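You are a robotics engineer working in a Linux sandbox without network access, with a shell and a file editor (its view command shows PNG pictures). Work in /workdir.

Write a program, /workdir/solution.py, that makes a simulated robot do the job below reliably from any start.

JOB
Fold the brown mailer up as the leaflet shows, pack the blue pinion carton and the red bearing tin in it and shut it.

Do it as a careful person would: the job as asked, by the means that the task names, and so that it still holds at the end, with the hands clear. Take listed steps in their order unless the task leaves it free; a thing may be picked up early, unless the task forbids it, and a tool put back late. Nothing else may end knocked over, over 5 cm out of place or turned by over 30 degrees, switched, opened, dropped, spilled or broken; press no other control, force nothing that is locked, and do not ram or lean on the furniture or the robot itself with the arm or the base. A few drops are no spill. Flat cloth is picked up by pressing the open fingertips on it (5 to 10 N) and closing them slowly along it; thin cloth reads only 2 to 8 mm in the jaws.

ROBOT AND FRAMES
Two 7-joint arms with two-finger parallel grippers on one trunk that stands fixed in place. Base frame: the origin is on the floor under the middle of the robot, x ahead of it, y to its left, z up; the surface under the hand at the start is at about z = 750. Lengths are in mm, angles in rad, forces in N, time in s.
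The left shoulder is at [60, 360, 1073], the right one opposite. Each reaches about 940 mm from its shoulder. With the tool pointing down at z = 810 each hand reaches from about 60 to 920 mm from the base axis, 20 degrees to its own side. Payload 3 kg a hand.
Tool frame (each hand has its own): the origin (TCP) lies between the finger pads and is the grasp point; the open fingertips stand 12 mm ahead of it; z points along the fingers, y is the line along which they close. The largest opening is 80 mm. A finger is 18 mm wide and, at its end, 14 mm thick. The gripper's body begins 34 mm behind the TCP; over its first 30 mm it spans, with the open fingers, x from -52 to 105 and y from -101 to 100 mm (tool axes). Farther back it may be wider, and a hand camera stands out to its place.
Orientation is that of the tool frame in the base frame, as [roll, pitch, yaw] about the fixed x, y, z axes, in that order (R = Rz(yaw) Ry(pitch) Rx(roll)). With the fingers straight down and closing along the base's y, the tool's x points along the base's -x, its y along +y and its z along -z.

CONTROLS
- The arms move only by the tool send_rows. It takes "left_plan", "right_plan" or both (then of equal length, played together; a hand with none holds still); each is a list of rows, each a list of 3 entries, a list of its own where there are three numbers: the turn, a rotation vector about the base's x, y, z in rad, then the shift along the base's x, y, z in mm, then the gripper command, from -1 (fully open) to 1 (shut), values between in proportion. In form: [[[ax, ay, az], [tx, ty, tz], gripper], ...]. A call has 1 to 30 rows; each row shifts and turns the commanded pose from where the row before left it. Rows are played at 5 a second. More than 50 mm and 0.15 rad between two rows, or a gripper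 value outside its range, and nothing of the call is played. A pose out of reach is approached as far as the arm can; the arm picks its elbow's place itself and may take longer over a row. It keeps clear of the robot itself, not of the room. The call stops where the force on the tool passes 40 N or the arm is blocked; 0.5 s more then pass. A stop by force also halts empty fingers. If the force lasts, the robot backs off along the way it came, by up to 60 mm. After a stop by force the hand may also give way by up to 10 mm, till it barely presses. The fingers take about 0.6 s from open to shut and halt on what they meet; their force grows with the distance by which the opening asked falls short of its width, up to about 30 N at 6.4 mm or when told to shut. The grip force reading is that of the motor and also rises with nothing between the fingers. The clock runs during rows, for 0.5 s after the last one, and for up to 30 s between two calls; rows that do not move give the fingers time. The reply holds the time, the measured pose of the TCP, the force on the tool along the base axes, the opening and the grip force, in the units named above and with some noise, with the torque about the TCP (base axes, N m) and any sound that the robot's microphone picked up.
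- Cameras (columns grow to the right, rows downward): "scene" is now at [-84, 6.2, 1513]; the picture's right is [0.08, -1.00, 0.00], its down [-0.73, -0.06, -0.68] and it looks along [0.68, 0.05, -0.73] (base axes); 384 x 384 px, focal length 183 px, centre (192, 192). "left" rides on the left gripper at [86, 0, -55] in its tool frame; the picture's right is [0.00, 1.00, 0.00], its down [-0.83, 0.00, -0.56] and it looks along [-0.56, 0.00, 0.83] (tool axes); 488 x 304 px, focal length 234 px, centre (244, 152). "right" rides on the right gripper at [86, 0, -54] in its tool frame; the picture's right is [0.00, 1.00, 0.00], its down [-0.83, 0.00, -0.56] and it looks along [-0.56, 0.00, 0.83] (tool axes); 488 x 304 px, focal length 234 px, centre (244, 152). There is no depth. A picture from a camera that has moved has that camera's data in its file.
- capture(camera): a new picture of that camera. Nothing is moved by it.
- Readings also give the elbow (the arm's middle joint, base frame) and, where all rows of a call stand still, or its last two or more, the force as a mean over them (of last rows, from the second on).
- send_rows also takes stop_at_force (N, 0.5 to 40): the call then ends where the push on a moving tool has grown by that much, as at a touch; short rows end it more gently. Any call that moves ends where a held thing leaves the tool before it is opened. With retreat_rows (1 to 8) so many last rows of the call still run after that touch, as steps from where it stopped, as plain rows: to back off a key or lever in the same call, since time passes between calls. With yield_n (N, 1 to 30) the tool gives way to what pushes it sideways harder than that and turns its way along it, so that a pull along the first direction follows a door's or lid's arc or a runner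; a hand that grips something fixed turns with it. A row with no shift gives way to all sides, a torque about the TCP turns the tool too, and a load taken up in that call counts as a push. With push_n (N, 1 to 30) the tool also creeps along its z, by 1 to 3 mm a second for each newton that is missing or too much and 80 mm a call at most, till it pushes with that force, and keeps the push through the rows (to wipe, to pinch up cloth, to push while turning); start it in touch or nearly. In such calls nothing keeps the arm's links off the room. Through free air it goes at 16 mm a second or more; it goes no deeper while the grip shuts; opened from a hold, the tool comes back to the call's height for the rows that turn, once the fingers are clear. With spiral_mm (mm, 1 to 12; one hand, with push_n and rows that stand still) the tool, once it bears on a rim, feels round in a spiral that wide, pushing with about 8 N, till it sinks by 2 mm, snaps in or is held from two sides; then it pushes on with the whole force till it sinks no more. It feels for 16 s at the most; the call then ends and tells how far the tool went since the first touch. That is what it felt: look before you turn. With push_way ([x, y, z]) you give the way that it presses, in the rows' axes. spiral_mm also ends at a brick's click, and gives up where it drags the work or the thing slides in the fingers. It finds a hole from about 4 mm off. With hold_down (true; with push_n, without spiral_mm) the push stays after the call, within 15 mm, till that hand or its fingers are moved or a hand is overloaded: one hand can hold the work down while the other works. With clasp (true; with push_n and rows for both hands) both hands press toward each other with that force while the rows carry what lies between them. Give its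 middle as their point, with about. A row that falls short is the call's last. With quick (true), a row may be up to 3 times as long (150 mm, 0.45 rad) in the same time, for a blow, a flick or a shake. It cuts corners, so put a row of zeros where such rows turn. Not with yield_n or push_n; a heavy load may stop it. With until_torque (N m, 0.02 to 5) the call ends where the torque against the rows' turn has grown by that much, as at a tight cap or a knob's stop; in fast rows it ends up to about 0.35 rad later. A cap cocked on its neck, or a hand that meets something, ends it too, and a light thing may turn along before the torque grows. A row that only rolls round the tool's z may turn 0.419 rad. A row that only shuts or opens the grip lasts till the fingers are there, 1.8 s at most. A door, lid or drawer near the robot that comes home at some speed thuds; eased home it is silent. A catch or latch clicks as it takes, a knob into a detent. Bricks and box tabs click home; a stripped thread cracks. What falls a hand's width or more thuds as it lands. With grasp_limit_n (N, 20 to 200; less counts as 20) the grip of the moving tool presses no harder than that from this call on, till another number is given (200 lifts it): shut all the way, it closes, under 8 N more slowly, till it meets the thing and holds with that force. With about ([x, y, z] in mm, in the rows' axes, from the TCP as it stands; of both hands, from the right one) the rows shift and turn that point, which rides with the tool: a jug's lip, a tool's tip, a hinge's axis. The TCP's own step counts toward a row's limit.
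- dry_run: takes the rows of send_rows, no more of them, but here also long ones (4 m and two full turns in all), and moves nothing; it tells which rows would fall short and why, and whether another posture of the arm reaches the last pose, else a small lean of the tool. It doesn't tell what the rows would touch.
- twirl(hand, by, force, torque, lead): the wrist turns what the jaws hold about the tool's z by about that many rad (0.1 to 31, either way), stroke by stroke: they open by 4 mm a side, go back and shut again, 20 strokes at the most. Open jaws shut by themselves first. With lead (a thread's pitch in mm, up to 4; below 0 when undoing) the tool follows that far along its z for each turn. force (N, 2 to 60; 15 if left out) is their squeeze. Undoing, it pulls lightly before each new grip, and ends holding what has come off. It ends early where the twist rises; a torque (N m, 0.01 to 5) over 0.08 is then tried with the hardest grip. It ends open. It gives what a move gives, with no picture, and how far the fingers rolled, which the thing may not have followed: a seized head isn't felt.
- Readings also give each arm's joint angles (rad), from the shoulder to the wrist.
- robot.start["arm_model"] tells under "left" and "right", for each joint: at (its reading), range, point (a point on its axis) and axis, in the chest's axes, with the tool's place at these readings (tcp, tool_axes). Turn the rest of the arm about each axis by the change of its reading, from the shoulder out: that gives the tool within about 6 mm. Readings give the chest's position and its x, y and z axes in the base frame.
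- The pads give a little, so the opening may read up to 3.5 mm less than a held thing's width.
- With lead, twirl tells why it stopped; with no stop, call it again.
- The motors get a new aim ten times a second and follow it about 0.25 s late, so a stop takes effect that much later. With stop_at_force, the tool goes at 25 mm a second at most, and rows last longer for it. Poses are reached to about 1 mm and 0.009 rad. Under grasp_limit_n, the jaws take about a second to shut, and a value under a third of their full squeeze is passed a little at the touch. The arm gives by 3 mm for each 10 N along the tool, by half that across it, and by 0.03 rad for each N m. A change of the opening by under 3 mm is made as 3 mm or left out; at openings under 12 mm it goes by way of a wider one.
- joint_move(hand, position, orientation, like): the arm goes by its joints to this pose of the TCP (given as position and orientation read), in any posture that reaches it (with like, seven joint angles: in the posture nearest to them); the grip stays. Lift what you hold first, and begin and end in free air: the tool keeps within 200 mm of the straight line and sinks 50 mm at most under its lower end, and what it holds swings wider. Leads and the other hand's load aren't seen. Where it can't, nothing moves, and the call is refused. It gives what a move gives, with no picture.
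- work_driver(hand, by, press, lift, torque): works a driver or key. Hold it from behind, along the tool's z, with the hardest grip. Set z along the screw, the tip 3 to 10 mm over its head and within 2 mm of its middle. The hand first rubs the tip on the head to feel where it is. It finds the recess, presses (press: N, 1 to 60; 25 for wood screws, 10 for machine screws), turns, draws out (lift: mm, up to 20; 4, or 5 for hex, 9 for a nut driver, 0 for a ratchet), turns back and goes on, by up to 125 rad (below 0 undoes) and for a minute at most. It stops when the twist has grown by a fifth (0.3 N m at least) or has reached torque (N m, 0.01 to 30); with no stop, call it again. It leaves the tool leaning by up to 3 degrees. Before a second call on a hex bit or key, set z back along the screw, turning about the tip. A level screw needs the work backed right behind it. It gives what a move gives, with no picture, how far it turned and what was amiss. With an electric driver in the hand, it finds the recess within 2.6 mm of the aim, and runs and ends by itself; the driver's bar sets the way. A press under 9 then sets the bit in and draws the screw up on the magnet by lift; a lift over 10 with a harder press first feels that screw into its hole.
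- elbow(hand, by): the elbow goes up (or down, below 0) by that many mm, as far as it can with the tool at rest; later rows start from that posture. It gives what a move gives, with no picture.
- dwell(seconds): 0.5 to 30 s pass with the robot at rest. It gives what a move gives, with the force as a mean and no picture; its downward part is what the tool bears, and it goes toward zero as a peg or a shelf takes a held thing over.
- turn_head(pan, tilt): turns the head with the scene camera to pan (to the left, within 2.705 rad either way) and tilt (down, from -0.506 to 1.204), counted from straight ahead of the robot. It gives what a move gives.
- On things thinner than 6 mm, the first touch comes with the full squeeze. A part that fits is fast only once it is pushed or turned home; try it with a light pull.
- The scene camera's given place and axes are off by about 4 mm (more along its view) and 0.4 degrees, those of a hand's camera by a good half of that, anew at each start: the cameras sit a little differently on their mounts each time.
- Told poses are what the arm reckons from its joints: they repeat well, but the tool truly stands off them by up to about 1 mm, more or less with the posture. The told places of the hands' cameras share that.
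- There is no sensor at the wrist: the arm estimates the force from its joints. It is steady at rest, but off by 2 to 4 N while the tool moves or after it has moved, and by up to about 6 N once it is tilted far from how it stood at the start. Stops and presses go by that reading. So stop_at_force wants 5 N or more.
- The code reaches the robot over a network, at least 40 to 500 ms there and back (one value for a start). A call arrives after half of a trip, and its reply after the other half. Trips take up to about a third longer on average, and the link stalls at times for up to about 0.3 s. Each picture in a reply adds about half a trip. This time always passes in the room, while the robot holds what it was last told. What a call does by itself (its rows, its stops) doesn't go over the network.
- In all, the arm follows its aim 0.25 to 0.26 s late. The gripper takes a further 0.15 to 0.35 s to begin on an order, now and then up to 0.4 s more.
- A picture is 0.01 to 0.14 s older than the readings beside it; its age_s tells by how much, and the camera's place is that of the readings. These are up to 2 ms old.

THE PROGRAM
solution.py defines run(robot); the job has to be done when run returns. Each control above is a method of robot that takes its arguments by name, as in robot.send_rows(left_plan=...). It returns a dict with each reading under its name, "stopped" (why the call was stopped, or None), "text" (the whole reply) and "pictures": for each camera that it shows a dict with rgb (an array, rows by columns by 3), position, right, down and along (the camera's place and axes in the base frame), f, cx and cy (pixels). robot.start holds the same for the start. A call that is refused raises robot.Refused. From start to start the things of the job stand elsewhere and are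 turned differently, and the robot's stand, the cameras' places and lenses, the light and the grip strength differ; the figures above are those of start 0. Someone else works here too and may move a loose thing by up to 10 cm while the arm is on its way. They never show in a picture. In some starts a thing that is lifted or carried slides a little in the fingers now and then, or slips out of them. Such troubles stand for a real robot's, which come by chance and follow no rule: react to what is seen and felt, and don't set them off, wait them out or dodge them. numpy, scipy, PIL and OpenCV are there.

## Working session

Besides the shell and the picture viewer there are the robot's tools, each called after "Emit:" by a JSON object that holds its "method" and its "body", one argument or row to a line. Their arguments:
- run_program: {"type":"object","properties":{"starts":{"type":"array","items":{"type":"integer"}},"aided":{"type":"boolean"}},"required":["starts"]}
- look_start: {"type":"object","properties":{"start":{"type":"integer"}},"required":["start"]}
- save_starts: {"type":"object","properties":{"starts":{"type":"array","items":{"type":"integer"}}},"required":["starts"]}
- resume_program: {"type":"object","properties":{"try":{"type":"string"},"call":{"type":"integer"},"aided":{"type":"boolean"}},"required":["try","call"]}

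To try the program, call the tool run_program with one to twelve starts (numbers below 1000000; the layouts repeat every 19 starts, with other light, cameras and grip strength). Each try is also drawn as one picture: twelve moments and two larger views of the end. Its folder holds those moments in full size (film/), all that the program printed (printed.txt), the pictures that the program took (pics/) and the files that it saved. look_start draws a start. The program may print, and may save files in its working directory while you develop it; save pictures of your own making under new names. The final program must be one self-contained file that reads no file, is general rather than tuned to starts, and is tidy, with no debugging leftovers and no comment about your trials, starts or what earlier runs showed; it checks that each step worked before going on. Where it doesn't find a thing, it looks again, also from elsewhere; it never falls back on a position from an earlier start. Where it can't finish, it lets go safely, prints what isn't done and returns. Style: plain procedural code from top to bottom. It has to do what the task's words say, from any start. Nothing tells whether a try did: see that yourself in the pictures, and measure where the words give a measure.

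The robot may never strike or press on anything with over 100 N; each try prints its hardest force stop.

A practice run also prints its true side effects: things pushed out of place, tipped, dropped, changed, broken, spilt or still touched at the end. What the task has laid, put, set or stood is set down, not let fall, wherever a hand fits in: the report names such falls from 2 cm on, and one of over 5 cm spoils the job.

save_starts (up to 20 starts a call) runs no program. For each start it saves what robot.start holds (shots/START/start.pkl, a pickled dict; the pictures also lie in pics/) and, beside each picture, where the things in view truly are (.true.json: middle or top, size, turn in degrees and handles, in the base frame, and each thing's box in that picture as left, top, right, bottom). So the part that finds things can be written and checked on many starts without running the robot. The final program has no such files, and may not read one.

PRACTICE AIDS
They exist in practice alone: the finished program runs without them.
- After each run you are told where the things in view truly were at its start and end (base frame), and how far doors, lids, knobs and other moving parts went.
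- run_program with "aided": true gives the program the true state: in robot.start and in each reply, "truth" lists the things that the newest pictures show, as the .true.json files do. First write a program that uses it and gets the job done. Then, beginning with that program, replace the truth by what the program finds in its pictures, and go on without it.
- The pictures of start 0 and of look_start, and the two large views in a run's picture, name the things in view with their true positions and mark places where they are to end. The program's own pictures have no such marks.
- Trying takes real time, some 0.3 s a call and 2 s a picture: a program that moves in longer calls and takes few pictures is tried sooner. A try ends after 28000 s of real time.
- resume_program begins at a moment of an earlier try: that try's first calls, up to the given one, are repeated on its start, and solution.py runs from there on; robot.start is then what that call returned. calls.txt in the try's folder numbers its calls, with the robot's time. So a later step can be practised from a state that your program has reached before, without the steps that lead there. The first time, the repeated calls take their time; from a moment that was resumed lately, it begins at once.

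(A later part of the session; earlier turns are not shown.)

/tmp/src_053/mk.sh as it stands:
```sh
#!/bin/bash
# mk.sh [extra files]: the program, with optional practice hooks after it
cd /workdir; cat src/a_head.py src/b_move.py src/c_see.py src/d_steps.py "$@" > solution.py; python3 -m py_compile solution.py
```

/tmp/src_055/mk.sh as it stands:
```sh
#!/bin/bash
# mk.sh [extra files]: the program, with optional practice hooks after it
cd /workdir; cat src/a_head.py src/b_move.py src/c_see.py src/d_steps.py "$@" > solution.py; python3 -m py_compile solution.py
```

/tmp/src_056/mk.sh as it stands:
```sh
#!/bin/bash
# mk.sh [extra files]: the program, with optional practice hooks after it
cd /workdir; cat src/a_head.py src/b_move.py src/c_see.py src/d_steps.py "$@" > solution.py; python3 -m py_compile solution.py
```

```bash
cd /workdir; src/mk.sh; cp solution.py /tmp/final_b.py; awk 'length>120' solution.py | wc -l; python3 -m pyflakes solution.py 2>&1 | head; cat src/c_see.py
```

```text
0
python3.13: No module named pyflakes


# ---------------------------------------------------------------- seeing

def camera_of(pic, mount):
    """Axes (right, down, along) and place of a picture's camera, corrected by how it sits on its mount."""
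    return pic.axes @ turn(mount[3:6], 1), pic.place + pic.axes @ mount[:3]


def project(pic, points, mount=None):
    R, place = camera_of(pic, now.mount[pic.camera] if mount is None else mount)
    seen = (points - place) @ R
    return seen[..., :2] / np.maximum(seen[..., 2:], 5) * pic.f + pic.centre


def sample(image, pixels):
    """Values of an image at pixels, given as an array of rows by columns by 2."""
    return cv2.remap(image, np.float32(pixels), None, cv2.INTER_LINEAR)


def in_view(pic, pixels):
    return sample(pic.clear, pixels[None])[0] > 0.99


def cover(pic, blocks, mount=None):
    """Mask of the pixels that convex blocks cover."""
    mask = np.zeros(pic.rgb.shape[:2], np.uint8)
    for corners in blocks:
        if ((corners - pic.place) @ pic.axes[:, 2]).min() > 5:
            pixels = np.clip(project(pic, corners, mount), -5000, 5000)
            cv2.fillConvexPoly(mask, cv2.convexHull(np.int32(pixels * 16)), 1, shift=4)
    return mask


def chroma(rgb):
    """Warmth (red against blue) and greenness of each pixel, whatever its brightness."""
    r, g, b = np.moveaxis(np.log(cv2.GaussianBlur(np.float32(rgb), (0, 0), 0.8) + 4), 2, 0)
    return np.dstack([r - b, 2 * g - r - b])


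def develop(camera, shot):
    """A picture with its camera's data, the pixels clear of the hands and maps of the three colours."""
    pic = SimpleNamespace(camera=camera, rgb=np.asarray(shot["rgb"]), place=vec(*shot["position"]), f=shot["f"],
                          axes=np.array([shot["right"], shot["down"], shot["along"]], float).T,
                          centre=vec(shot["cx"], shot["cy"]) - 0.5)
    hands = []
    for side, hand in HAND.items():
        p, R = measured(side)
        hands += [corners @ R.T + p for corners in hand_blocks(now.reading[hand + "_finger_gap"])]
    hidden = cv2.dilate(cover(pic, hands), np.ones((3, 3) if camera == "scene" else (15, 15), np.uint8))
    pic.clear = np.float32(np.pad(1 - hidden[3:-3, 3:-3], 3))
    tint = chroma(pic.rgb)
    warm, green = np.moveaxis(tint - table_tint(pic, tint), 2, 0)
    pic.light = np.log(cv2.GaussianBlur(np.float32(pic.rgb).mean(axis=2), (0, 0), 0.7) + 6)
    pic.colour = {"brown": np.clip(warm / 0.5, 0, 1) * np.clip(3 - np.abs(green - 0.15 * warm) / 0.2, 0, 1),
                  "blue": np.clip(-warm / 0.7, 0, 1),
                  "red": np.clip(-green / 0.8, 0, 1) * np.clip(warm / 0.5, 0, 1)}
    return pic


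def table_tint(pic, tint):
    """The colour cast of a camera: the commonest cool tint on the table, around the mailer once that is known."""
    x, y = (now.mailer["x"] + 140, now.mailer["y"]) if now.mailer else (600, 0)
    spots = block(x + np.arange(-200, 170, 6), y + np.arange(-280, 280, 6), (TABLE,))
    pixels = project(pic, spots)
    tints = sample(tint, pixels[None])[0][in_view(pic, pixels)]
    if len(tints) > 1500 or pic.camera not in now.grey:
        tints = tints if len(tints) > 100 else tint.reshape(-1, 2)
        cool = tints[np.abs(tints[:, 0] - np.percentile(tints[:, 0], 20)) < 0.15]
        now.grey[pic.camera] = np.median(cool, axis=0)
    return np.float32(now.grey[pic.camera])


def first_hit(shape, poses, place, rays):
    """For each ray from place: how far along it the thing begins, and with which part (-1: none)."""
    nearest, which = np.full(len(rays), np.inf), np.full(len(rays), -1)
    for index, (part, (R, t)) in enumerate(zip(shape.values(), poses)):
        normals = part.planes[:, :3] @ R.T
        speed = rays @ normals.T + 1e-12
        reach = (part.planes[:, 3] - normals @ (place - t)) / speed
        enter = np.where(speed < 0, reach, 0).max(axis=1)
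        hit = (enter < np.where(speed > 0, reach, np.inf).min(axis=1)) & (enter < nearest)
        nearest[hit], which[hit] = enter[hit], index
    return nearest, which


def outline(shape, state, pic, mount=None):
    """The points of a thing that make an edge as seen from a picture's camera.

    Gives for each its part, its place on that part and in the base frame, the way out of the part
    across the view, the last two also in the picture, and whether the background lies beyond it
    (free) rather than another part.
    """
    mount = now.mount[pic.camera] if mount is None else mount
    place = camera_of(pic, mount)[1]
    poses = placed(shape, state)
    parts = np.concatenate([np.full(len(part.rims), i) for i, part in enumerate(shape.values())])
    own = np.vstack([part.rims[:, 0] for part in shape.values()])
    rims = np.vstack([part.rims @ R.T + np.outer((1, 0, 0, 0), t) for part, (R, t) in zip(shape.values(), poses)])
    grazed = (((rims[:, :1] - place) * rims[:, 2:]).sum(axis=2)).prod(axis=1) < 0
    parts, own, (points, along, normal, face) = parts[grazed], own[grazed], np.moveaxis(rims[grazed], 1, 0)
    rays = points - place
    out = unit(np.cross(rays, along))
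    out *= np.sign((out * (normal + face)).sum(axis=1))[:, None]
    aside = out * np.linalg.norm(rays, axis=1, keepdims=True) / pic.f
    depth = first_hit(shape, poses, place, rays - 0.3 * aside)[0]
    beyond, other = first_hit(shape, poses, place, rays + 1.5 * aside)
    free = (other < 0) & (first_hit(shape, poses, place, rays + 4 * aside)[1] < 0)
    flush = np.abs((np.array([R[:, 2] for R, _ in poses])[other] * face).sum(axis=1)) > 0.9
    keep = (depth > 0.985) & (free | (other >= 0) & (beyond > 0.985) & ~(flush & (beyond < 1.03)))
    pixels = project(pic, points[keep], mount)
    return SimpleNamespace(parts=parts[keep], own=own[keep], points=points[keep], out=out[keep], free=free[keep],
                           pixels=pixels, across=unit(project(pic, (points + out)[keep], mount) - pixels))


def edge_offsets(pic, colour, line, reach):
    """How far out of each outline point, in pixels, the picture has its edge, and how clear that is (0 to 1)."""
    steps = np.arange(-reach - 2, reach + 2.1, 0.5)
    pixels = line.pixels[:, None] + steps[:, None] * line.across[:, None]
    tone, light, clear = (sample(image, pixels) for image in (pic.colour[colour], pic.light, pic.clear))
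    strength = np.where(line.free[:, None], (tone[:, :-6] - tone[:, 6:]) / 0.5,
                        np.abs(light[:, 1:-5] - light[:, 5:-1]) / 0.4)
    strength *= np.minimum(clear[:, :-6], clear[:, 6:]) > 0.99
    left, middle, right = strength[:, :-2], strength[:, 1:-1], strength[:, 2:]
    steps = steps[4:-4]
    peaks = np.minimum(middle, 1) * (middle >= left) * (middle > right) * np.exp(-0.7 * (steps / reach) ** 2)
    best = np.arange(len(peaks)), peaks.argmax(axis=1)
    bend = np.maximum(2 * middle[best] - left[best] - right[best], 1e-3)
    offsets = steps[best[1]] + np.clip(0.25 * (right[best] - left[best]) / bend, -0.25, 0.25)
    return offsets, np.clip((np.minimum(middle[best], 1) - 0.2) / 0.8, 0, 1) * (peaks[best] > 0)


def agreement(shape, colour, state, pics):
    """The share of a thing's outline that the pictures bear out, and its length.

    Only the outline against a background of another colour counts.
    """
    found = []
    for pic in pics:
        line = outline(shape, state, pic)
        offsets, clarity = edge_offsets(pic, colour, line, 3)
        met = (np.abs(offsets) < 2) & (clarity > 0.15)
        alike = sample(pic.colour[colour], line.pixels + vec(-4, 4, 10)[:, None, None] * line.across).min(axis=0) > 0.5
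        found += list(met[line.free & in_view(pic, line.pixels) & (met | ~alike)])
    return sum(found) / max(len(found), 20), len(found)


def refine(shape, colour, state, pics, spread, calibrate=False, reaches=(14, 10, 7, 5, 3, 3, 2)):
    """Least squares fit of a thing's edges to the pictures.

    spread tells for each entry of state how far it may be off. With calibrate, the place, turn
    and edge bias of each camera are fitted too. Gives the new state.
    """
    names = list(spread)
    cameras = sorted({pic.camera for pic in pics}) if calibrate else []
    scale = np.r_[list(spread.values()), [2.5, 2.5, 2.5, 0.25, 0.25, 0.25, 0.5] * len(cameras)]
    change = np.zeros(len(scale))

    def unpack(change):
        moved = {**state, **{name: state[name] + d for name, d in zip(names, change)}}
        return moved, {**now.mount, **dict(zip(cameras, change[len(names):].reshape(-1, 7)))}

    def shifts(change, lines):
        moved, mounts = unpack(change)
        R, t = map(np.array, zip(*placed(shape, moved)))
        result = []
        for pic, line in zip(pics, lines):
            points = np.einsum("nij,nj->ni", R[line.parts], line.own) + t[line.parts]
            pixels = project(pic, points, mounts[pic.camera])
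            result.append(((pixels - line.pixels) * line.across).sum(axis=1) + mounts[pic.camera][6] * line.free)
        return np.concatenate(result)

    for reach in reaches:
        moved, mounts = unpack(change)
        lines = [outline(shape, moved, pic, mounts[pic.camera]) for pic in pics]
        offsets, clarity = np.hstack([edge_offsets(pic, colour, line, reach) for pic, line in zip(pics, lines)])
        trust = clarity * np.where(np.concatenate([line.free for line in lines]), 1, 0.15 * (reach <= 5))
        base = shifts(change, lines)
        slopes = np.array([(shifts(change + 0.1 * d, lines) - base) / 0.1 for d in np.eye(len(scale))]).T
        step = np.zeros(len(scale))
        for _ in range(5):
            weight = trust / (1 + ((offsets - base - slopes @ step) / (0.3 * reach)) ** 2) / (0.5 + 0.4 * reach) ** 2
            step = np.linalg.solve(slopes.T * weight @ slopes + np.diag(scale ** -2.0),
                                   slopes.T * weight @ (offsets - base) - change / scale ** 2)
        change = change + step
    moved, now.mount = unpack(change)
    return moved


def search(shape, colour, state, pics, distance, swing):
    """The best fit of a thing anywhere within a distance and a swing of state."""
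    origin = frame(state)[1]
    shifts = np.arange(-distance, distance + 1, 8)
    grid = block(shifts, shifts, (0,))
    yaws = np.arange(-swing, swing + 1, 5)
    scores = np.zeros((len(yaws), len(grid)))
    for pic in pics:
        line = outline(shape, state, pic)
        chosen = np.flatnonzero(line.free)[::1 + line.free.sum() // 80]
        for row, yaw in zip(scores, yaws):
            inside, outside = (project(pic, (line.points + by * line.out - origin)[chosen] @ turn(Z, yaw).T
                                       + origin + grid[:, None]) for by in (-8, 8))
            row += ((sample(pic.colour[colour], inside) - sample(pic.colour[colour], outside))
                    * sample(pic.clear, inside) * sample(pic.clear, outside)).sum(axis=1)
    guesses = [state]
    for _ in range(3):
        turned, spot = np.unravel_index(scores.argmax(), scores.shape)
        scores[:, np.linalg.norm(grid - grid[spot], axis=1) < 30] = -np.inf
        guesses.append({**state, "x": state["x"] + grid[spot, 0], "y": state["y"] + grid[spot, 1],
                        "yaw": state["yaw"] + yaws[turned]})
    fits = [refine(shape, colour, guess, pics, {"x": 10, "y": 10, "yaw": 6 if swing else 0.01}) for guess in guesses]
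    return max(fits, key=lambda fit: sum(np.prod(agreement(shape, colour, fit, [pic])) for pic in pics))


def silhouette(shape, state, pic):
    return cover(pic, [part.corners @ R.T + t for part, (R, t) in zip(shape.values(), placed(shape, state))])


def fold_score(state, pics):
    """How well the mailer in this state fills the brown of the pictures and nothing else."""
    return sum(float((silhouette(MAILER, state, pic) * pic.clear * (pic.colour["brown"] - 0.45)).sum()) for pic in pics)


def stands_out(shape, colour, state, pic):
    """By how much a thing's place in a picture has more of its colour than the band round it (0 to 1)."""
    inside = silhouette(shape, state, pic)
    width = 2 * int(0.15 * np.sqrt(inside.sum())) + 5
    band = cv2.dilate(inside, np.ones((width, width), np.uint8)) - inside
    inner, outer = ((mask * pic.clear * pic.colour[colour]).sum() / max((mask * pic.clear).sum(), 150)
                    for mask in (inside, band))
    return inner - outer


def pictures(*cameras):
    return [develop(camera, call("capture", camera=camera)["pictures"][camera]) for camera in cameras]


def expect(folds, spread=8):
    """Note the angles that a step should have left, and how far off they may be."""
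    now.mailer.update(folds)
    now.spread.update(dict.fromkeys(folds, spread))


def fit_mailer(state, pics, unsure):
    """Fit place and folds; unsure gives the range of angles to try for folds that may not have come off."""
    if unsure:
        state = refine(MAILER, "brown", state, pics, {"x": 3, "y": 3, "yaw": 2}, reaches=(7, 4))
    for name, (low, high) in list(unsure.items()) * min(len(unsure), 2):
        tries = [{**state, name: angle} for angle in range(low, high + 1, 4)]
        state = max(tries, key=lambda s: fold_score(s, pics) - abs(s[name] - now.mailer[name]))
    return refine(MAILER, "brown", state, pics, {"x": 5, "y": 5, "yaw": 3, **now.spread, **dict.fromkeys(unsure, 6)})


def sure_parts(unsure):
    """The mailer without the panels that may stand anyhow, and without what hangs on them."""
    shape = {}
    for name, part in MAILER.items():
        if np.ptp(unsure.get(name, 0)) < 45 and part.parent in (None, *shape):
            shape[name] = part
    return shape


def look(*sides, unsure=None):
    """Fit the mailer to new pictures from these hands. Gives how far it is from where it was thought to be."""
    unsure = unsure or {}
    pics = pictures(*[HAND[side] for side in sides])
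    state = fit_mailer(now.mailer, pics, unsure)
    for more, shape in ((["scene"], sure_parts(unsure)), (HAND.values(), MAILER), (None, None)):
        share, length = agreement(MAILER, "brown", state, pics)
        if share > 0.72 and length > 25:
            break
        if more is None:
            raise Stuck("the mailer cannot be made out in the pictures")
        pics += pictures(*more)
        state = search(shape, "brown", now.mailer, pics, 130, 45)
        state = fit_mailer(fit_mailer(state, pics, unsure), pics, unsure)
    moved = np.linalg.norm(frame(state)[1] - frame(now.mailer)[1]) + abs(state["yaw"] - now.mailer["yaw"])
    now.mailer = state
    now.spread = {name: min(spread, 3) for name, spread in {**now.spread, **dict.fromkeys(unsure, 3)}.items()}
    return moved


def glance(side, panel):
    """How far a panel of the held mailer has come off the table, from a close picture."""
    pics = pictures(HAND[side])
    fits = [refine(MAILER, "brown", {**now.mailer, panel: angle}, pics, {"x": 1.5, "y": 1.5, "yaw": 0.4, panel: 5},
                   reaches=(10, 7, 5, 3)) for angle in range(0, 49, 8)]
    expect({panel: max(fits, key=lambda fit: fold_score(fit, pics))[panel]}, 3)
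    return now.mailer[panel]
```

Emit:
{"method": "run_program", "body": {
  "starts": [1010,1011,1012,1013,1014,1015,1016,1017,1018,1019]
}}

```text
start 1010: the program ran to its end; ended at 981 s after 492 calls; force stops 0; side effects: none; picture: runs/058_start1010/film.png
truly, at the start (base frame, mm): brown mailer middle [436.0, 77.0, 751.0], turned -95.0 degrees; blue pinion carton middle [540.0, 242.0, 759.0], turned 0.0 degrees; brown mailer inside top [440.0, 77.0, 753.0], turned -95.0 degrees; red bearing tin middle [576.0, -269.0, 758.0], turned -84.0 degrees; yellow club t-shirt middle [511.0, 412.0, 802.0], its own corners (two of the hem, then the upper outer ends) [[631.0, 433.0, 805.0], [628.0, 368.0, 800.0], [541.0, 342.0, 801.0], [545.0, 484.0, 803.0]], the middle of its top edge [636.0, 412.0, 799.0], 27% lying open; brown mailer right inner wall middle [421.0, -103.0, 751.0], turned to -0.0 degrees (shut 90.0, open 0.0); brown mailer right wall top middle [423.0, -70.0, 751.0], turned to -0.0 degrees (shut 90.0, open 0.0); brown mailer right outer wall middle [426.0, -36.0, 751.0], turned to -0.0 degrees (shut 90.0, open 0.0); brown mailer right back ear middle [508.0, -32.0, 751.0], turned to 0.0 degrees (shut 90.0, open 0.0); folded yellow club t-shirt middle [529.0, 411.0, 760.0], turned -91.0 degrees; brown mailer right lid wing middle [590.0, -31.0, 751.0], turned to 0.0 degrees (shut 90.0, open 0.0); brown mailer left inner wall middle [452.0, 257.0, 751.0], turned to -0.0 degrees (shut 90.0, open 0.0); brown mailer left lid wing middle [607.0, 157.0, 751.0], turned to 0.0 degrees (shut 90.0, open 0.0); brown mailer left back ear middle [526.0, 172.0, 751.0], turned to 0.0 degrees (shut 90.0, open 0.0); brown mailer right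 front ear middle [347.0, -18.0, 751.0], turned to -0.0 degrees (shut 90.0, open 0.0); brown mailer left outer wall middle [447.0, 191.0, 751.0], turned to -0.0 degrees (shut 90.0, open 0.0)
truly, at the end (base frame, mm): brown mailer right wall top middle [474.0, -124.0, 812.0], turned to 92.3 degrees (shut 90.0, open 0.0); brown mailer left wall top middle [468.0, 37.0, 812.0], turned to 91.3 degrees (shut 90.0, open 0.0); brown mailer right outer wall middle [474.0, -127.0, 782.0], turned to 89.6 degrees (shut 90.0, open 0.0); brown mailer right lid wing middle [475.0, -113.0, 788.0], turned to 95.3 degrees (shut 90.0, open 0.0); brown mailer left lid wing middle [470.0, 28.0, 788.0], turned to 90.4 degrees (shut 90.0, open 0.0); brown mailer left outer wall middle [468.0, 40.0, 782.0], turned to 89.5 degrees (shut 90.0, open 0.0); brown mailer right inner wall middle [474.0, -120.0, 783.0], turned to 87.0 degrees (shut 90.0, open 0.0); brown mailer left inner wall middle [468.0, 33.0, 783.0], turned to 88.1 degrees (shut 90.0, open 0.0); brown mailer lid middle [471.0, -43.0, 810.0], turned to 91.5 degrees (shut 90.0, open 0.0); brown mailer back wall middle [522.0, -42.0, 782.0], turned to 91.0 degrees (shut 90.0, open 0.0); brown mailer front wall middle [419.0, -45.0, 782.0], turned to 89.4 degrees (shut 90.0, open 0.0); yellow club t-shirt middle [511.0, 412.0, 802.0], its own corners (two of the hem, then the upper outer ends) [[631.0, 433.0, 805.0], [628.0, 368.0, 800.0], [541.0, 342.0, 801.0], [545.0, 484.0, 803.0]], the middle of its top edge [636.0, 412.0, 799.0], 27% lying open; instruction sheet middle [385.0, -450.0, 750.0], its own corners [[273.0, -387.0, 750.0], [288.0, -535.0, 750.0], [497.0, -513.0, 750.0], [482.0, -365.0, 750.0]], 100% lying open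; folded yellow club t-shirt middle [529.0, 411.0, 760.0], turned -91.0 degrees; mailer leaflet middle [857.0, 129.0, 883.0], turned -76.0 degrees; parts scale middle [665.0, -550.0, 759.0], turned -90.0 degrees
truly, parts that move: brown mailer right inner wall turns from 90 (shut) to 0 (open) degrees: -0 at the start, -0.1 to 154.3 on the way, 87 at the end; brown mailer right wall top turns from 90 (shut) to 0 (open) degrees: -0 at the start, -0.1 to 94.2 on the way, 92.3 at the end; brown mailer right outer wall turns from 90 (shut) to 0 (open) degrees: -0 at the start, -0.1 to 90.5 on the way, 89.6 at the end; brown mailer right back ear turns from 90 (shut) to 0 (open) degrees: 0 at the start, 0 to 155.8 on the way, 89.4 at the end; brown mailer right lid wing turns from 90 (shut) to 0 (open) degrees: 0 at the start, -6.7 to 165.8 on the way, 95.3 at the end; brown mailer left inner wall turns from 90 (shut) to 0 (open) degrees: -0 at the start, -0 to 154.3 on the way, 88.1 at the end; brown mailer left lid wing turns from 90 (shut) to 0 (open) degrees: 0 at the start, -1.4 to 157.9 on the way, 90.4 at the end; brown mailer left back ear turns from 90 (shut) to 0 (open) degrees: 0 at the start, 0 to 157.4 on the way, 89.4 at the end
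The mailer is folded, packed and shut.

start 1011: the program ran to its end; ended at 933 s after 489 calls; force stops 2, the hardest at 40 N; side effects: none; picture: runs/058_start1011/film.png
truly, at the start (base frame, mm): brown mailer middle [456.0, 66.0, 751.0], turned -81.0 degrees; blue pinion carton middle [540.0, 242.0, 759.0], turned 0.0 degrees; brown mailer inside top [460.0, 67.0, 753.0], turned -81.0 degrees; red bearing tin middle [564.0, -249.0, 758.0], turned -122.0 degrees; brown mailer right inner wall middle [483.0, -113.0, 751.0], turned to -0.0 degrees (shut 90.0, open 0.0); brown mailer right wall top middle [478.0, -80.0, 751.0], turned to -0.0 degrees (shut 90.0, open 0.0); brown mailer right back ear middle [551.0, -23.0, 751.0], turned to 0.0 degrees (shut 90.0, open 0.0); brown mailer right lid wing middle [631.0, -3.0, 751.0], turned to 0.0 degrees (shut 90.0, open 0.0); brown mailer right outer wall middle [473.0, -46.0, 751.0], turned to -0.0 degrees (shut 90.0, open 0.0); yellow club t-shirt middle [511.0, 412.0, 802.0], its own corners (two of the hem, then the upper outer ends) [[631.0, 433.0, 805.0], [628.0, 368.0, 800.0], [541.0, 342.0, 801.0], [545.0, 484.0, 803.0]], the middle of its top edge [636.0, 412.0, 799.0], 27% lying open; brown mailer left lid wing middle [603.0, 184.0, 751.0], turned to 0.0 degrees (shut 90.0, open 0.0); brown mailer left back ear middle [521.0, 180.0, 751.0], turned to 0.0 degrees (shut 90.0, open 0.0); brown mailer right front ear middle [392.0, -47.0, 751.0], turned to -0.0 degrees (shut 90.0, open 0.0); folded yellow club t-shirt middle [531.0, 419.0, 781.0], turned -89.0 degrees; brown mailer left inner wall middle [429.0, 245.0, 751.0], turned to -0.0 degrees (shut 90.0, open 0.0); brown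 mailer left outer wall middle [439.0, 179.0, 751.0], turned to -0.0 degrees (shut 90.0, open 0.0)
truly, at the end (base frame, mm): brown mailer right wall top middle [477.0, -118.0, 812.0], turned to 92.1 degrees (shut 90.0, open 0.0); brown mailer left wall top middle [468.0, 42.0, 812.0], turned to 91.7 degrees (shut 90.0, open 0.0); brown mailer right outer wall middle [478.0, -121.0, 782.0], turned to 89.6 degrees (shut 90.0, open 0.0); brown mailer right lid wing middle [478.0, -109.0, 788.0], turned to 92.6 degrees (shut 90.0, open 0.0); brown mailer left outer wall middle [468.0, 46.0, 782.0], turned to 89.6 degrees (shut 90.0, open 0.0); brown mailer left lid wing middle [470.0, 34.0, 788.0], turned to 90.5 degrees (shut 90.0, open 0.0); brown mailer right inner wall middle [477.0, -114.0, 783.0], turned to 87.2 degrees (shut 90.0, open 0.0); brown mailer left inner wall middle [469.0, 38.0, 783.0], turned to 87.7 degrees (shut 90.0, open 0.0); brown mailer lid middle [473.0, -38.0, 810.0], turned to 91.5 degrees (shut 90.0, open 0.0); brown mailer back wall middle [524.0, -35.0, 782.0], turned to 91.1 degrees (shut 90.0, open 0.0); brown mailer front wall middle [421.0, -41.0, 782.0], turned to 89.2 degrees (shut 90.0, open 0.0); yellow club t-shirt middle [511.0, 412.0, 802.0], its own corners (two of the hem, then the upper outer ends) [[631.0, 433.0, 805.0], [628.0, 368.0, 800.0], [541.0, 342.0, 801.0], [545.0, 484.0, 803.0]], the middle of its top edge [636.0, 412.0, 799.0], 27% lying open; instruction sheet middle [385.0, -450.0, 750.0], its own corners [[273.0, -387.0, 750.0], [288.0, -535.0, 750.0], [497.0, -513.0, 750.0], [482.0, -365.0, 750.0]], 100% lying open; folded yellow club t-shirt middle [529.0, 411.0, 760.0], turned -91.0 degrees; mailer leaflet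 middle [877.0, 100.0, 883.0], turned -90.0 degrees; parts scale middle [665.0, -550.0, 759.0], turned -90.0 degrees
truly, parts that move: brown mailer right inner wall turns from 90 (shut) to 0 (open) degrees: -0 at the start, -0.1 to 154.3 on the way, 87.2 at the end; brown mailer right wall top turns from 90 (shut) to 0 (open) degrees: -0 at the start, -2.1 to 94.1 on the way, 92.1 at the end; brown mailer right back ear turns from 90 (shut) to 0 (open) degrees: 0 at the start, 0 to 157.4 on the way, 89.5 at the end; brown mailer right lid wing turns from 90 (shut) to 0 (open) degrees: 0 at the start, -6.7 to 161.6 on the way, 92.6 at the end; brown mailer right outer wall turns from 90 (shut) to 0 (open) degrees: -0 at the start, -0 to 90.5 on the way, 89.6 at the end; brown mailer left lid wing turns from 90 (shut) to 0 (open) degrees: 0 at the start, -1 to 157.7 on the way, 90.5 at the end; brown mailer left back ear turns from 90 (shut) to 0 (open) degrees: 0 at the start, 0 to 158.2 on the way, 89.5 at the end; brown mailer right front ear turns from 90 (shut) to 0 (open) degrees: -0 at the start, -0 to 151.6 on the way, 89.4 at the end
The mailer is folded, packed and shut.

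start 1012: the program ran to its end; ended at 842 s after 468 calls; force stops 0; side effects: none; picture: runs/058_start1012/film.png
truly, at the start (base frame, mm): brown mailer middle [434.0, -8.0, 751.0], turned -94.0 degrees; blue pinion carton middle [538.0, 269.0, 759.0], turned 21.0 degrees; brown mailer inside top [438.0, -8.0, 753.0], turned -94.0 degrees; red bearing tin middle [535.0, -203.0, 758.0], turned -56.0 degrees; yellow club t-shirt middle [511.0, 462.0, 802.0], its own corners (two of the hem, then the upper outer ends) [[631.0, 483.0, 805.0], [628.0, 418.0, 800.0], [541.0, 391.0, 801.0], [545.0, 534.0, 803.0]], the middle of its top edge [636.0, 462.0, 799.0], 27% lying open; folded yellow club t-shirt middle [529.0, 461.0, 760.0], turned -91.0 degrees; brown mailer right lid wing middle [589.0, -113.0, 751.0], turned to 0.0 degrees (shut 90.0, open 0.0); brown mailer left inner wall middle [447.0, 172.0, 751.0], turned to -0.0 degrees (shut 90.0, open 0.0); brown mailer left lid wing middle [603.0, 75.0, 751.0], turned to 0.0 degrees (shut 90.0, open 0.0); brown mailer left back ear middle [521.0, 89.0, 751.0], turned to 0.0 degrees (shut 90.0, open 0.0); brown mailer right back ear middle [507.0, -116.0, 751.0], turned to 0.0 degrees (shut 90.0, open 0.0); desk lamp middle [846.0, -375.0, 978.0], turned -78.0 degrees; brown mailer right inner wall middle [421.0, -188.0, 751.0], turned to -0.0 degrees (shut 90.0, open 0.0); mailer leaflet middle [911.0, 123.0, 883.0], turned -86.0 degrees; brown mailer left outer wall middle [442.0, 106.0, 751.0], turned to -0.0 degrees (shut 90.0, open 0.0); brown mailer right outer wall middle [426.0, -122.0, 751.0], turned to -0.0 degrees (shut 90.0, open 0.0)
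truly, at the end (base frame, mm): brown mailer right wall top middle [459.0, -86.0, 812.0], turned to 91.4 degrees (shut 90.0, open 0.0); brown mailer left wall top middle [457.0, 74.0, 812.0], turned to 91.9 degrees (shut 90.0, open 0.0); brown mailer right outer wall middle [460.0, -89.0, 782.0], turned to 89.5 degrees (shut 90.0, open 0.0); brown mailer left outer wall middle [457.0, 78.0, 782.0], turned to 89.6 degrees (shut 90.0, open 0.0); brown mailer right lid wing middle [461.0, -77.0, 788.0], turned to 93.0 degrees (shut 90.0, open 0.0); brown mailer left lid wing middle [458.0, 65.0, 788.0], turned to 93.1 degrees (shut 90.0, open 0.0); brown mailer right inner wall middle [459.0, -82.0, 783.0], turned to 87.9 degrees (shut 90.0, open 0.0); brown mailer left inner wall middle [457.0, 71.0, 783.0], turned to 87.4 degrees (shut 90.0, open 0.0); brown mailer lid middle [458.0, -6.0, 810.0], turned to 91.5 degrees (shut 90.0, open 0.0); brown mailer back wall middle [509.0, -5.0, 782.0], turned to 91.1 degrees (shut 90.0, open 0.0); brown mailer front wall middle [406.0, -7.0, 782.0], turned to 89.2 degrees (shut 90.0, open 0.0); instruction sheet middle [385.0, -400.0, 750.0], its own corners [[273.0, -337.0, 750.0], [288.0, -485.0, 750.0], [497.0, -463.0, 750.0], [482.0, -316.0, 750.0]], 100% lying open; yellow club t-shirt middle [511.0, 462.0, 802.0], its own corners (two of the hem, then the upper outer ends) [[631.0, 483.0, 805.0], [628.0, 418.0, 800.0], [541.0, 391.0, 801.0], [545.0, 534.0, 803.0]], the middle of its top edge [636.0, 462.0, 799.0], 27% lying open; folded yellow club t-shirt middle [529.0, 461.0, 760.0], turned -91.0 degrees; parts scale middle [665.0, -500.0, 759.0], turned -90.0 degrees; mailer leaflet middle [911.0, 123.0, 883.0], turned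 -86.0 degrees
truly, parts that move: brown mailer right lid wing turns from 90 (shut) to 0 (open) degrees: 0 at the start, -5.9 to 162.9 on the way, 93 at the end; brown mailer left inner wall turns from 90 (shut) to 0 (open) degrees: -0 at the start, -0 to 154.3 on the way, 87.4 at the end; brown mailer left lid wing turns from 90 (shut) to 0 (open) degrees: 0 at the start, -1.4 to 162.9 on the way, 93.1 at the end; brown mailer left back ear turns from 90 (shut) to 0 (open) degrees: 0 at the start, 0 to 157.5 on the way, 89.4 at the end; brown mailer right back ear turns from 90 (shut) to 0 (open) degrees: 0 at the start, 0 to 153.5 on the way, 89.4 at the end; brown mailer right inner wall turns from 90 (shut) to 0 (open) degrees: -0 at the start, -0 to 154.3 on the way, 87.9 at the end; brown mailer left outer wall turns from 90 (shut) to 0 (open) degrees: -0 at the start, -0.1 to 90.5 on the way, 89.6 at the end; brown mailer right outer wall turns from 90 (shut) to 0 (open) degrees: -0 at the start, -0 to 90.5 on the way, 89.5 at the end
The mailer is folded, packed and shut.

start 1013: the program ran to its end; ended at 854 s after 474 calls; force stops 3, the hardest at 41 N; side effects: none; picture: runs/058_start1013/film.png
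truly, at the start (base frame, mm): brown mailer middle [526.0, -29.0, 751.0], turned -108.0 degrees; blue pinion carton middle [649.0, 218.0, 759.0], turned -16.0 degrees; brown mailer inside top [530.0, -30.0, 753.0], turned -108.0 degrees; red bearing tin middle [718.0, -246.0, 758.0], turned -92.0 degrees; brown mailer left inner wall middle [581.0, 143.0, 751.0], turned to -0.0 degrees (shut 90.0, open 0.0); brown mailer left front ear middle [480.0, 93.0, 751.0], turned to -0.0 degrees (shut 90.0, open 0.0); brown mailer right lid wing middle [652.0, -168.0, 751.0], turned to 0.0 degrees (shut 90.0, open 0.0); brown mailer left wall top middle [571.0, 112.0, 751.0], turned to -0.0 degrees (shut 90.0, open 0.0); brown mailer right back ear middle [572.0, -151.0, 751.0], turned to 0.0 degrees (shut 90.0, open 0.0); brown mailer left outer wall middle [561.0, 80.0, 751.0], turned to -0.0 degrees (shut 90.0, open 0.0); brown mailer right inner wall middle [471.0, -201.0, 751.0], turned to -0.0 degrees (shut 90.0, open 0.0); brown mailer right wall top middle [481.0, -170.0, 751.0], turned to -0.0 degrees (shut 90.0, open 0.0); brown mailer right outer wall middle [492.0, -138.0, 751.0], turned to -0.0 degrees (shut 90.0, open 0.0); instruction sheet middle [535.0, -450.0, 750.0], its own corners [[423.0, -388.0, 750.0], [438.0, -535.0, 750.0], [647.0, -513.0, 750.0], [632.0, -366.0, 750.0]], 100% lying open; yellow club t-shirt middle [661.0, 412.0, 802.0], its own corners (two of the hem, then the upper outer ends) [[781.0, 433.0, 805.0], [778.0, 368.0, 800.0], [691.0, 341.0, 801.0], [695.0, 484.0, 803.0]], the middle of its top edge [786.0, 412.0, 799.0], 27% lying open; brown mailer left back ear middle [634.0, 44.0, 751.0], turned to 0.0 degrees (shut 90.0, open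 0.0)
truly, at the end (base frame, mm): brown mailer right wall top middle [502.0, -127.0, 812.0], turned to 91.7 degrees (shut 90.0, open 0.0); brown mailer left wall top middle [494.0, 34.0, 812.0], turned to 90.8 degrees (shut 90.0, open 0.0); brown mailer right outer wall middle [502.0, -130.0, 782.0], turned to 89.5 degrees (shut 90.0, open 0.0); brown mailer right lid wing middle [503.0, -117.0, 788.0], turned to 93.5 degrees (shut 90.0, open 0.0); brown mailer left outer wall middle [494.0, 37.0, 782.0], turned to 89.5 degrees (shut 90.0, open 0.0); brown mailer left lid wing middle [496.0, 25.0, 788.0], turned to 92.1 degrees (shut 90.0, open 0.0); brown mailer right inner wall middle [502.0, -123.0, 783.0], turned to 87.6 degrees (shut 90.0, open 0.0); brown mailer left inner wall middle [494.0, 30.0, 783.0], turned to 88.6 degrees (shut 90.0, open 0.0); brown mailer lid middle [499.0, -46.0, 810.0], turned to 91.5 degrees (shut 90.0, open 0.0); brown mailer back wall middle [549.0, -44.0, 782.0], turned to 91.1 degrees (shut 90.0, open 0.0); brown mailer front wall middle [446.0, -49.0, 782.0], turned to 89.3 degrees (shut 90.0, open 0.0); instruction sheet middle [535.0, -450.0, 750.0], its own corners [[423.0, -388.0, 750.0], [438.0, -535.0, 750.0], [647.0, -513.0, 750.0], [632.0, -366.0, 750.0]], 100% lying open; yellow club t-shirt middle [661.0, 412.0, 802.0], its own corners (two of the hem, then the upper outer ends) [[781.0, 433.0, 805.0], [778.0, 368.0, 800.0], [691.0, 341.0, 801.0], [695.0, 484.0, 803.0]], the middle of its top edge [786.0, 412.0, 799.0], 27% lying open; folded yellow club t-shirt middle [679.0, 411.0, 760.0], turned -91.0 degrees
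truly, parts that move: brown mailer left inner wall turns from 90 (shut) to 0 (open) degrees: -0 at the start, -0 to 154.2 on the way, 88.6 at the end; brown mailer left front ear turns from 90 (shut) to 0 (open) degrees: -0 at the start, -0 to 152.3 on the way, 89.4 at the end; brown mailer right lid wing turns from 90 (shut) to 0 (open) degrees: 0 at the start, -5.9 to 164.3 on the way, 93.5 at the end; brown mailer left wall top turns from 90 (shut) to 0 (open) degrees: -0 at the start, -0 to 94.3 on the way, 90.8 at the end; brown mailer right back ear turns from 90 (shut) to 0 (open) degrees: 0 at the start, -0.1 to 154.6 on the way, 89.4 at the end; brown mailer left outer wall turns from 90 (shut) to 0 (open) degrees: -0 at the start, -0.1 to 90.5 on the way, 89.5 at the end; brown mailer right inner wall turns from 90 (shut) to 0 (open) degrees: -0 at the start, -0 to 154.2 on the way, 87.6 at the end; brown mailer right wall top turns from 90 (shut) to 0 (open) degrees: -0 at the start, -0 to 94.1 on the way, 91.7 at the end
The mailer is folded, packed and shut.

start 1014: the program ran to its end; ended at 862 s after 494 calls; force stops 4, the hardest at 40 N; side effects: none; picture: runs/058_start1014/film.png
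truly, at the start (base frame, mm): brown mailer middle [375.0, 25.0, 751.0], turned -73.0 degrees; blue pinion carton middle [540.0, 234.0, 759.0], turned -2.0 degrees; brown mailer inside top [378.0, 26.0, 753.0], turned -73.0 degrees; red bearing tin middle [524.0, -238.0, 758.0], turned -92.0 degrees; brown mailer right inner wall middle [426.0, -148.0, 751.0], turned to -0.0 degrees (shut 90.0, open 0.0); brown mailer right back ear middle [481.0, -50.0, 751.0], turned to 0.0 degrees (shut 90.0, open 0.0); brown mailer right wall top middle [417.0, -117.0, 751.0], turned to -0.0 degrees (shut 90.0, open 0.0); brown mailer right lid wing middle [557.0, -19.0, 751.0], turned to 0.0 degrees (shut 90.0, open 0.0); brown mailer right outer wall middle [407.0, -84.0, 751.0], turned to -0.0 degrees (shut 90.0, open 0.0); brown mailer left lid wing middle [503.0, 162.0, 751.0], turned to 0.0 degrees (shut 90.0, open 0.0); brown mailer left back ear middle [422.0, 146.0, 751.0], turned to 0.0 degrees (shut 90.0, open 0.0); yellow club t-shirt middle [511.0, 412.0, 802.0], its own corners (two of the hem, then the upper outer ends) [[631.0, 433.0, 805.0], [628.0, 368.0, 800.0], [541.0, 341.0, 801.0], [545.0, 484.0, 803.0]], the middle of its top edge [636.0, 412.0, 799.0], 27% lying open; brown mailer left inner wall middle [323.0, 198.0, 751.0], turned to -0.0 degrees (shut 90.0, open 0.0); brown mailer left outer wall middle [342.0, 134.0, 751.0], turned to -0.0 degrees (shut 90.0, open 0.0); brown mailer lid middle [530.0, 72.0, 751.0], turned to -0.0 degrees (shut 90.0, open 0.0); brown mailer back wall middle [453.0, 49.0, 751.0], turned to -0.0 degrees (shut 90.0, open 0.0)
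truly, at the end (base frame, mm): brown mailer left wall top middle [461.0, 65.0, 812.0], turned to 91.7 degrees (shut 90.0, open 0.0); brown mailer right wall top middle [463.0, -95.0, 812.0], turned to 91.8 degrees (shut 90.0, open 0.0); brown mailer left outer wall middle [461.0, 68.0, 782.0], turned to 89.5 degrees (shut 90.0, open 0.0); brown mailer left lid wing middle [463.0, 56.0, 788.0], turned to 91.8 degrees (shut 90.0, open 0.0); brown mailer right lid wing middle [465.0, -87.0, 788.0], turned to 91.1 degrees (shut 90.0, open 0.0); brown mailer right outer wall middle [463.0, -99.0, 782.0], turned to 89.5 degrees (shut 90.0, open 0.0); brown mailer left inner wall middle [461.0, 61.0, 783.0], turned to 87.6 degrees (shut 90.0, open 0.0); brown mailer right inner wall middle [463.0, -92.0, 783.0], turned to 87.5 degrees (shut 90.0, open 0.0); brown mailer lid middle [463.0, -15.0, 810.0], turned to 91.5 degrees (shut 90.0, open 0.0); brown mailer back wall middle [513.0, -15.0, 782.0], turned to 91.1 degrees (shut 90.0, open 0.0); brown mailer front wall middle [411.0, -16.0, 782.0], turned to 89.3 degrees (shut 90.0, open 0.0); yellow club t-shirt middle [511.0, 412.0, 802.0], its own corners (two of the hem, then the upper outer ends) [[631.0, 433.0, 805.0], [628.0, 368.0, 800.0], [541.0, 341.0, 801.0], [545.0, 484.0, 803.0]], the middle of its top edge [636.0, 412.0, 799.0], 27% lying open; folded yellow club t-shirt middle [529.0, 411.0, 760.0], turned -91.0 degrees; instruction sheet middle [385.0, -450.0, 750.0], its own corners [[273.0, -387.0, 750.0], [288.0, -535.0, 750.0], [497.0, -513.0, 750.0], [482.0, -366.0, 750.0]], 100% lying open; mailer leaflet middle [894.0, 122.0, 883.0], turned -102.0 degrees
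truly, parts that move: brown mailer right inner wall turns from 90 (shut) to 0 (open) degrees: -0 at the start, -0 to 154.3 on the way, 87.5 at the end; brown mailer right back ear turns from 90 (shut) to 0 (open) degrees: 0 at the start, 0 to 155.3 on the way, 89.4 at the end; brown mailer right wall top turns from 90 (shut) to 0 (open) degrees: -0 at the start, -0 to 94.1 on the way, 91.8 at the end; brown mailer right lid wing turns from 90 (shut) to 0 (open) degrees: 0 at the start, -8 to 160.4 on the way, 91.1 at the end; brown mailer right outer wall turns from 90 (shut) to 0 (open) degrees: -0 at the start, -0 to 90.6 on the way, 89.5 at the end; brown mailer left lid wing turns from 90 (shut) to 0 (open) degrees: 0 at the start, -1.3 to 160.9 on the way, 91.8 at the end; brown mailer left back ear turns from 90 (shut) to 0 (open) degrees: 0 at the start, 0 to 156.9 on the way, 89.4 at the end; brown mailer left inner wall turns from 90 (shut) to 0 (open) degrees: -0 at the start, -0.7 to 154.3 on the way, 87.6 at the end
The mailer is folded, packed and shut.

start 1015: the program ran to its end; ended at 862 s after 488 calls; force stops 0; side effects: none; picture: runs/058_start1015/film.png
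truly, at the start (base frame, mm): brown mailer middle [544.0, 1.0, 751.0], turned -70.0 degrees; blue pinion carton middle [703.0, 262.0, 759.0], turned 29.0 degrees; brown mailer inside top [548.0, 2.0, 753.0], turned -70.0 degrees; red bearing tin middle [700.0, -222.0, 758.0], turned -89.0 degrees; brown mailer left inner wall middle [483.0, 171.0, 751.0], turned to -0.0 degrees (shut 90.0, open 0.0); brown mailer left wall top middle [494.0, 140.0, 751.0], turned to -0.0 degrees (shut 90.0, open 0.0); brown mailer left outer wall middle [506.0, 108.0, 751.0], turned to -0.0 degrees (shut 90.0, open 0.0); brown mailer left back ear middle [586.0, 124.0, 751.0], turned to 0.0 degrees (shut 90.0, open 0.0); brown mailer left front ear middle [434.0, 70.0, 751.0], turned to -0.0 degrees (shut 90.0, open 0.0); brown mailer left lid wing middle [666.0, 144.0, 751.0], turned to 0.0 degrees (shut 90.0, open 0.0); brown mailer right front ear middle [503.0, -123.0, 751.0], turned to -0.0 degrees (shut 90.0, open 0.0); brown mailer back wall middle [622.0, 28.0, 751.0], turned to -0.0 degrees (shut 90.0, open 0.0); brown mailer right inner wall middle [605.0, -170.0, 751.0], turned to -0.0 degrees (shut 90.0, open 0.0); brown mailer right wall top middle [594.0, -139.0, 751.0], turned to -0.0 degrees (shut 90.0, open 0.0); brown mailer right outer wall middle [583.0, -107.0, 751.0], turned to -0.0 degrees (shut 90.0, open 0.0); brown mailer front wall middle [467.0, -27.0, 751.0], turned to 0.0 degrees (shut 90.0, open 0.0)
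truly, at the end (base frame, mm): brown mailer right wall top middle [509.0, -101.0, 812.0], turned to 91.6 degrees (shut 90.0, open 0.0); brown mailer left wall top middle [507.0, 60.0, 812.0], turned to 92.2 degrees (shut 90.0, open 0.0); brown mailer left lid wing middle [508.0, 52.0, 788.0], turned to 89.0 degrees (shut 90.0, open 0.0); brown mailer right outer wall middle [509.0, -104.0, 782.0], turned to 89.5 degrees (shut 90.0, open 0.0); brown mailer left outer wall middle [507.0, 63.0, 782.0], turned to 89.6 degrees (shut 90.0, open 0.0); brown mailer right lid wing middle [510.0, -91.0, 788.0], turned to 93.2 degrees (shut 90.0, open 0.0); brown mailer right inner wall middle [508.0, -97.0, 783.0], turned to 87.8 degrees (shut 90.0, open 0.0); brown mailer left inner wall middle [507.0, 56.0, 783.0], turned to 87.2 degrees (shut 90.0, open 0.0); brown mailer lid middle [508.0, -21.0, 810.0], turned to 91.5 degrees (shut 90.0, open 0.0); brown mailer back wall middle [559.0, -20.0, 782.0], turned to 91.2 degrees (shut 90.0, open 0.0); brown mailer front wall middle [456.0, -21.0, 782.0], turned to 89.2 degrees (shut 90.0, open 0.0); instruction sheet middle [535.0, -400.0, 750.0], its own corners [[423.0, -338.0, 750.0], [438.0, -485.0, 750.0], [647.0, -463.0, 750.0], [632.0, -316.0, 750.0]], 100% lying open; yellow club t-shirt middle [661.0, 462.0, 802.0], its own corners (two of the hem, then the upper outer ends) [[781.0, 483.0, 805.0], [778.0, 418.0, 800.0], [691.0, 391.0, 801.0], [695.0, 534.0, 803.0]], the middle of its top edge [786.0, 462.0, 799.0], 27% lying open; folded yellow club t-shirt middle [679.0, 461.0, 760.0], turned -91.0 degrees
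truly, parts that move: brown mailer left inner wall turns from 90 (shut) to 0 (open) degrees: -0 at the start, -0 to 154.3 on the way, 87.2 at the end; brown mailer left wall top turns from 90 (shut) to 0 (open) degrees: -0 at the start, -0 to 94.2 on the way, 92.2 at the end; brown mailer left outer wall turns from 90 (shut) to 0 (open) degrees: -0 at the start, -0 to 90.5 on the way, 89.6 at the end; brown mailer left back ear turns from 90 (shut) to 0 (open) degrees: 0 at the start, 0 to 158.2 on the way, 89.5 at the end; brown mailer left front ear turns from 90 (shut) to 0 (open) degrees: -0 at the start, -0 to 150.6 on the way, 89.4 at the end; brown mailer left lid wing turns from 90 (shut) to 0 (open) degrees: 0 at the start, -1.3 to 156.3 on the way, 89 at the end; brown mailer right front ear turns from 90 (shut) to 0 (open) degrees: -0 at the start, -0 to 150.2 on the way, 89.4 at the end; brown mailer back wall turns from 90 (shut) to 0 (open) degrees: -0 at the start, -0 to 131.8 on the way, 91.2 at the end
Trouble: the blue pinion carton slipped out of the fingers and fell.
The mailer is folded, packed and shut.

start 1016: the program ran to its end; ended at 843 s after 497 calls; force stops 0; side effects: none; picture: runs/058_start1016/film.png
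truly, at the start (base frame, mm): brown mailer middle [551.0, 0.0, 751.0], turned -120.0 degrees; blue pinion carton middle [690.0, 213.0, 759.0], turned -29.0 degrees; brown mailer inside top [555.0, -2.0, 753.0], turned -120.0 degrees; red bearing tin middle [662.0, -241.0, 758.0], turned -94.0 degrees; brown mailer right inner wall middle [462.0, -158.0, 751.0], turned to -0.0 degrees (shut 90.0, open 0.0); brown mailer right back ear middle [571.0, -129.0, 751.0], turned to 0.0 degrees (shut 90.0, open 0.0); brown mailer right wall top middle [478.0, -129.0, 751.0], turned to -0.0 degrees (shut 90.0, open 0.0); brown mailer right lid wing middle [646.0, -162.0, 751.0], turned to 0.0 degrees (shut 90.0, open 0.0); brown mailer right outer wall middle [495.0, -99.0, 751.0], turned to -0.0 degrees (shut 90.0, open 0.0); brown mailer left front ear middle [532.0, 129.0, 751.0], turned to -0.0 degrees (shut 90.0, open 0.0); brown mailer back wall middle [623.0, -41.0, 751.0], turned to -0.0 degrees (shut 90.0, open 0.0); brown mailer right front ear middle [431.0, -50.0, 751.0], turned to -0.0 degrees (shut 90.0, open 0.0); brown mailer lid middle [693.0, -80.0, 751.0], turned to -0.0 degrees (shut 90.0, open 0.0); instruction sheet middle [485.0, -450.0, 750.0], its own corners [[373.0, -387.0, 750.0], [388.0, -535.0, 750.0], [597.0, -513.0, 750.0], [582.0, -366.0, 750.0]], 100% lying open; brown mailer left wall top middle [624.0, 128.0, 751.0], turned to -0.0 degrees (shut 90.0, open 0.0); brown mailer left outer wall middle [607.0, 99.0, 751.0], turned to -0.0 degrees (shut 90.0, open 0.0)
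truly, at the end (base frame, mm): brown mailer right wall top middle [504.0, -131.0, 812.0], turned to 92.0 degrees (shut 90.0, open 0.0); brown mailer left wall top middle [500.0, 29.0, 812.0], turned to 91.7 degrees (shut 90.0, open 0.0); brown mailer right outer wall middle [504.0, -134.0, 782.0], turned to 89.6 degrees (shut 90.0, open 0.0); brown mailer left outer wall middle [500.0, 33.0, 782.0], turned to 89.6 degrees (shut 90.0, open 0.0); brown mailer right lid wing middle [505.0, -120.0, 788.0], turned to 96.4 degrees (shut 90.0, open 0.0); brown mailer left lid wing middle [501.0, 20.0, 788.0], turned to 92.2 degrees (shut 90.0, open 0.0); brown mailer right inner wall middle [504.0, -127.0, 783.0], turned to 87.4 degrees (shut 90.0, open 0.0); brown mailer left inner wall middle [500.0, 26.0, 783.0], turned to 87.6 degrees (shut 90.0, open 0.0); brown mailer lid middle [502.0, -51.0, 810.0], turned to 91.5 degrees (shut 90.0, open 0.0); brown mailer back wall middle [553.0, -50.0, 782.0], turned to 91.1 degrees (shut 90.0, open 0.0); brown mailer front wall middle [450.0, -52.0, 782.0], turned to 89.3 degrees (shut 90.0, open 0.0); instruction sheet middle [485.0, -450.0, 750.0], its own corners [[373.0, -387.0, 750.0], [388.0, -535.0, 750.0], [597.0, -513.0, 750.0], [582.0, -366.0, 750.0]], 100% lying open; yellow club t-shirt middle [611.0, 412.0, 802.0], its own corners (two of the hem, then the upper outer ends) [[731.0, 433.0, 805.0], [728.0, 368.0, 800.0], [641.0, 341.0, 801.0], [645.0, 484.0, 803.0]], the middle of its top edge [736.0, 412.0, 799.0], 27% lying open; folded yellow club t-shirt middle [629.0, 411.0, 760.0], turned -91.0 degrees; mailer leaflet middle [957.0, 98.0, 883.0], turned -95.0 degrees
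truly, parts that move: brown mailer right inner wall turns from 90 (shut) to 0 (open) degrees: -0 at the start, -0 to 154.2 on the way, 87.4 at the end; brown mailer right back ear turns from 90 (shut) to 0 (open) degrees: 0 at the start, 0 to 156.8 on the way, 89.4 at the end; brown mailer right wall top turns from 90 (shut) to 0 (open) degrees: -0 at the start, -0 to 94.1 on the way, 92 at the end; brown mailer right lid wing turns from 90 (shut) to 0 (open) degrees: 0 at the start, -7 to 169.3 on the way, 96.4 at the end; brown mailer right outer wall turns from 90 (shut) to 0 (open) degrees: -0 at the start, -0.1 to 90.5 on the way, 89.6 at the end; brown mailer left front ear turns from 90 (shut) to 0 (open) degrees: -0 at the start, -0 to 152.5 on the way, 89.4 at the end; brown mailer back wall turns from 90 (shut) to 0 (open) degrees: -0 at the start, -0 to 131.2 on the way, 91.1 at the end; brown mailer right front ear turns from 90 (shut) to 0 (open) degrees: -0 at the start, -0 to 153.6 on the way, 89.4 at the end
The mailer is folded, packed and shut.

start 1017: the program ran to its end; ended at 886 s after 469 calls; force stops 3, the hardest at 40 N; side effects: none; picture: runs/058_start1017/film.png
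truly, at the start (base frame, mm): brown mailer middle [470.0, 17.0, 751.0], turned -127.0 degrees; blue pinion carton middle [629.0, 260.0, 759.0], turned -10.0 degrees; brown mailer inside top [473.0, 14.0, 753.0], turned -127.0 degrees; red bearing tin middle [590.0, -218.0, 758.0], turned -90.0 degrees; brown mailer right lid wing middle [544.0, -156.0, 751.0], turned to 0.0 degrees (shut 90.0, open 0.0); brown mailer tuck flap middle [662.0, -126.0, 751.0], turned to -0.0 degrees (shut 90.0, open 0.0); brown mailer lid middle [600.0, -80.0, 751.0], turned to -0.0 degrees (shut 90.0, open 0.0); brown mailer right back ear middle [474.0, -114.0, 751.0], turned to 0.0 degrees (shut 90.0, open 0.0); brown mailer left inner wall middle [578.0, 162.0, 751.0], turned to -0.0 degrees (shut 90.0, open 0.0); brown mailer left front ear middle [466.0, 147.0, 751.0], turned to -0.0 degrees (shut 90.0, open 0.0); brown mailer left wall top middle [558.0, 135.0, 751.0], turned to -0.0 degrees (shut 90.0, open 0.0); brown mailer back wall middle [536.0, -32.0, 751.0], turned to -0.0 degrees (shut 90.0, open 0.0); brown mailer left outer wall middle [538.0, 108.0, 751.0], turned to -0.0 degrees (shut 90.0, open 0.0); brown mailer left lid wing middle [657.0, -4.0, 751.0], turned to 0.0 degrees (shut 90.0, open 0.0); brown mailer left back ear middle [596.0, 51.0, 751.0], turned to 0.0 degrees (shut 90.0, open 0.0); brown mailer right outer wall middle [402.0, -75.0, 751.0], turned to -0.0 degrees (shut 90.0, open 0.0)
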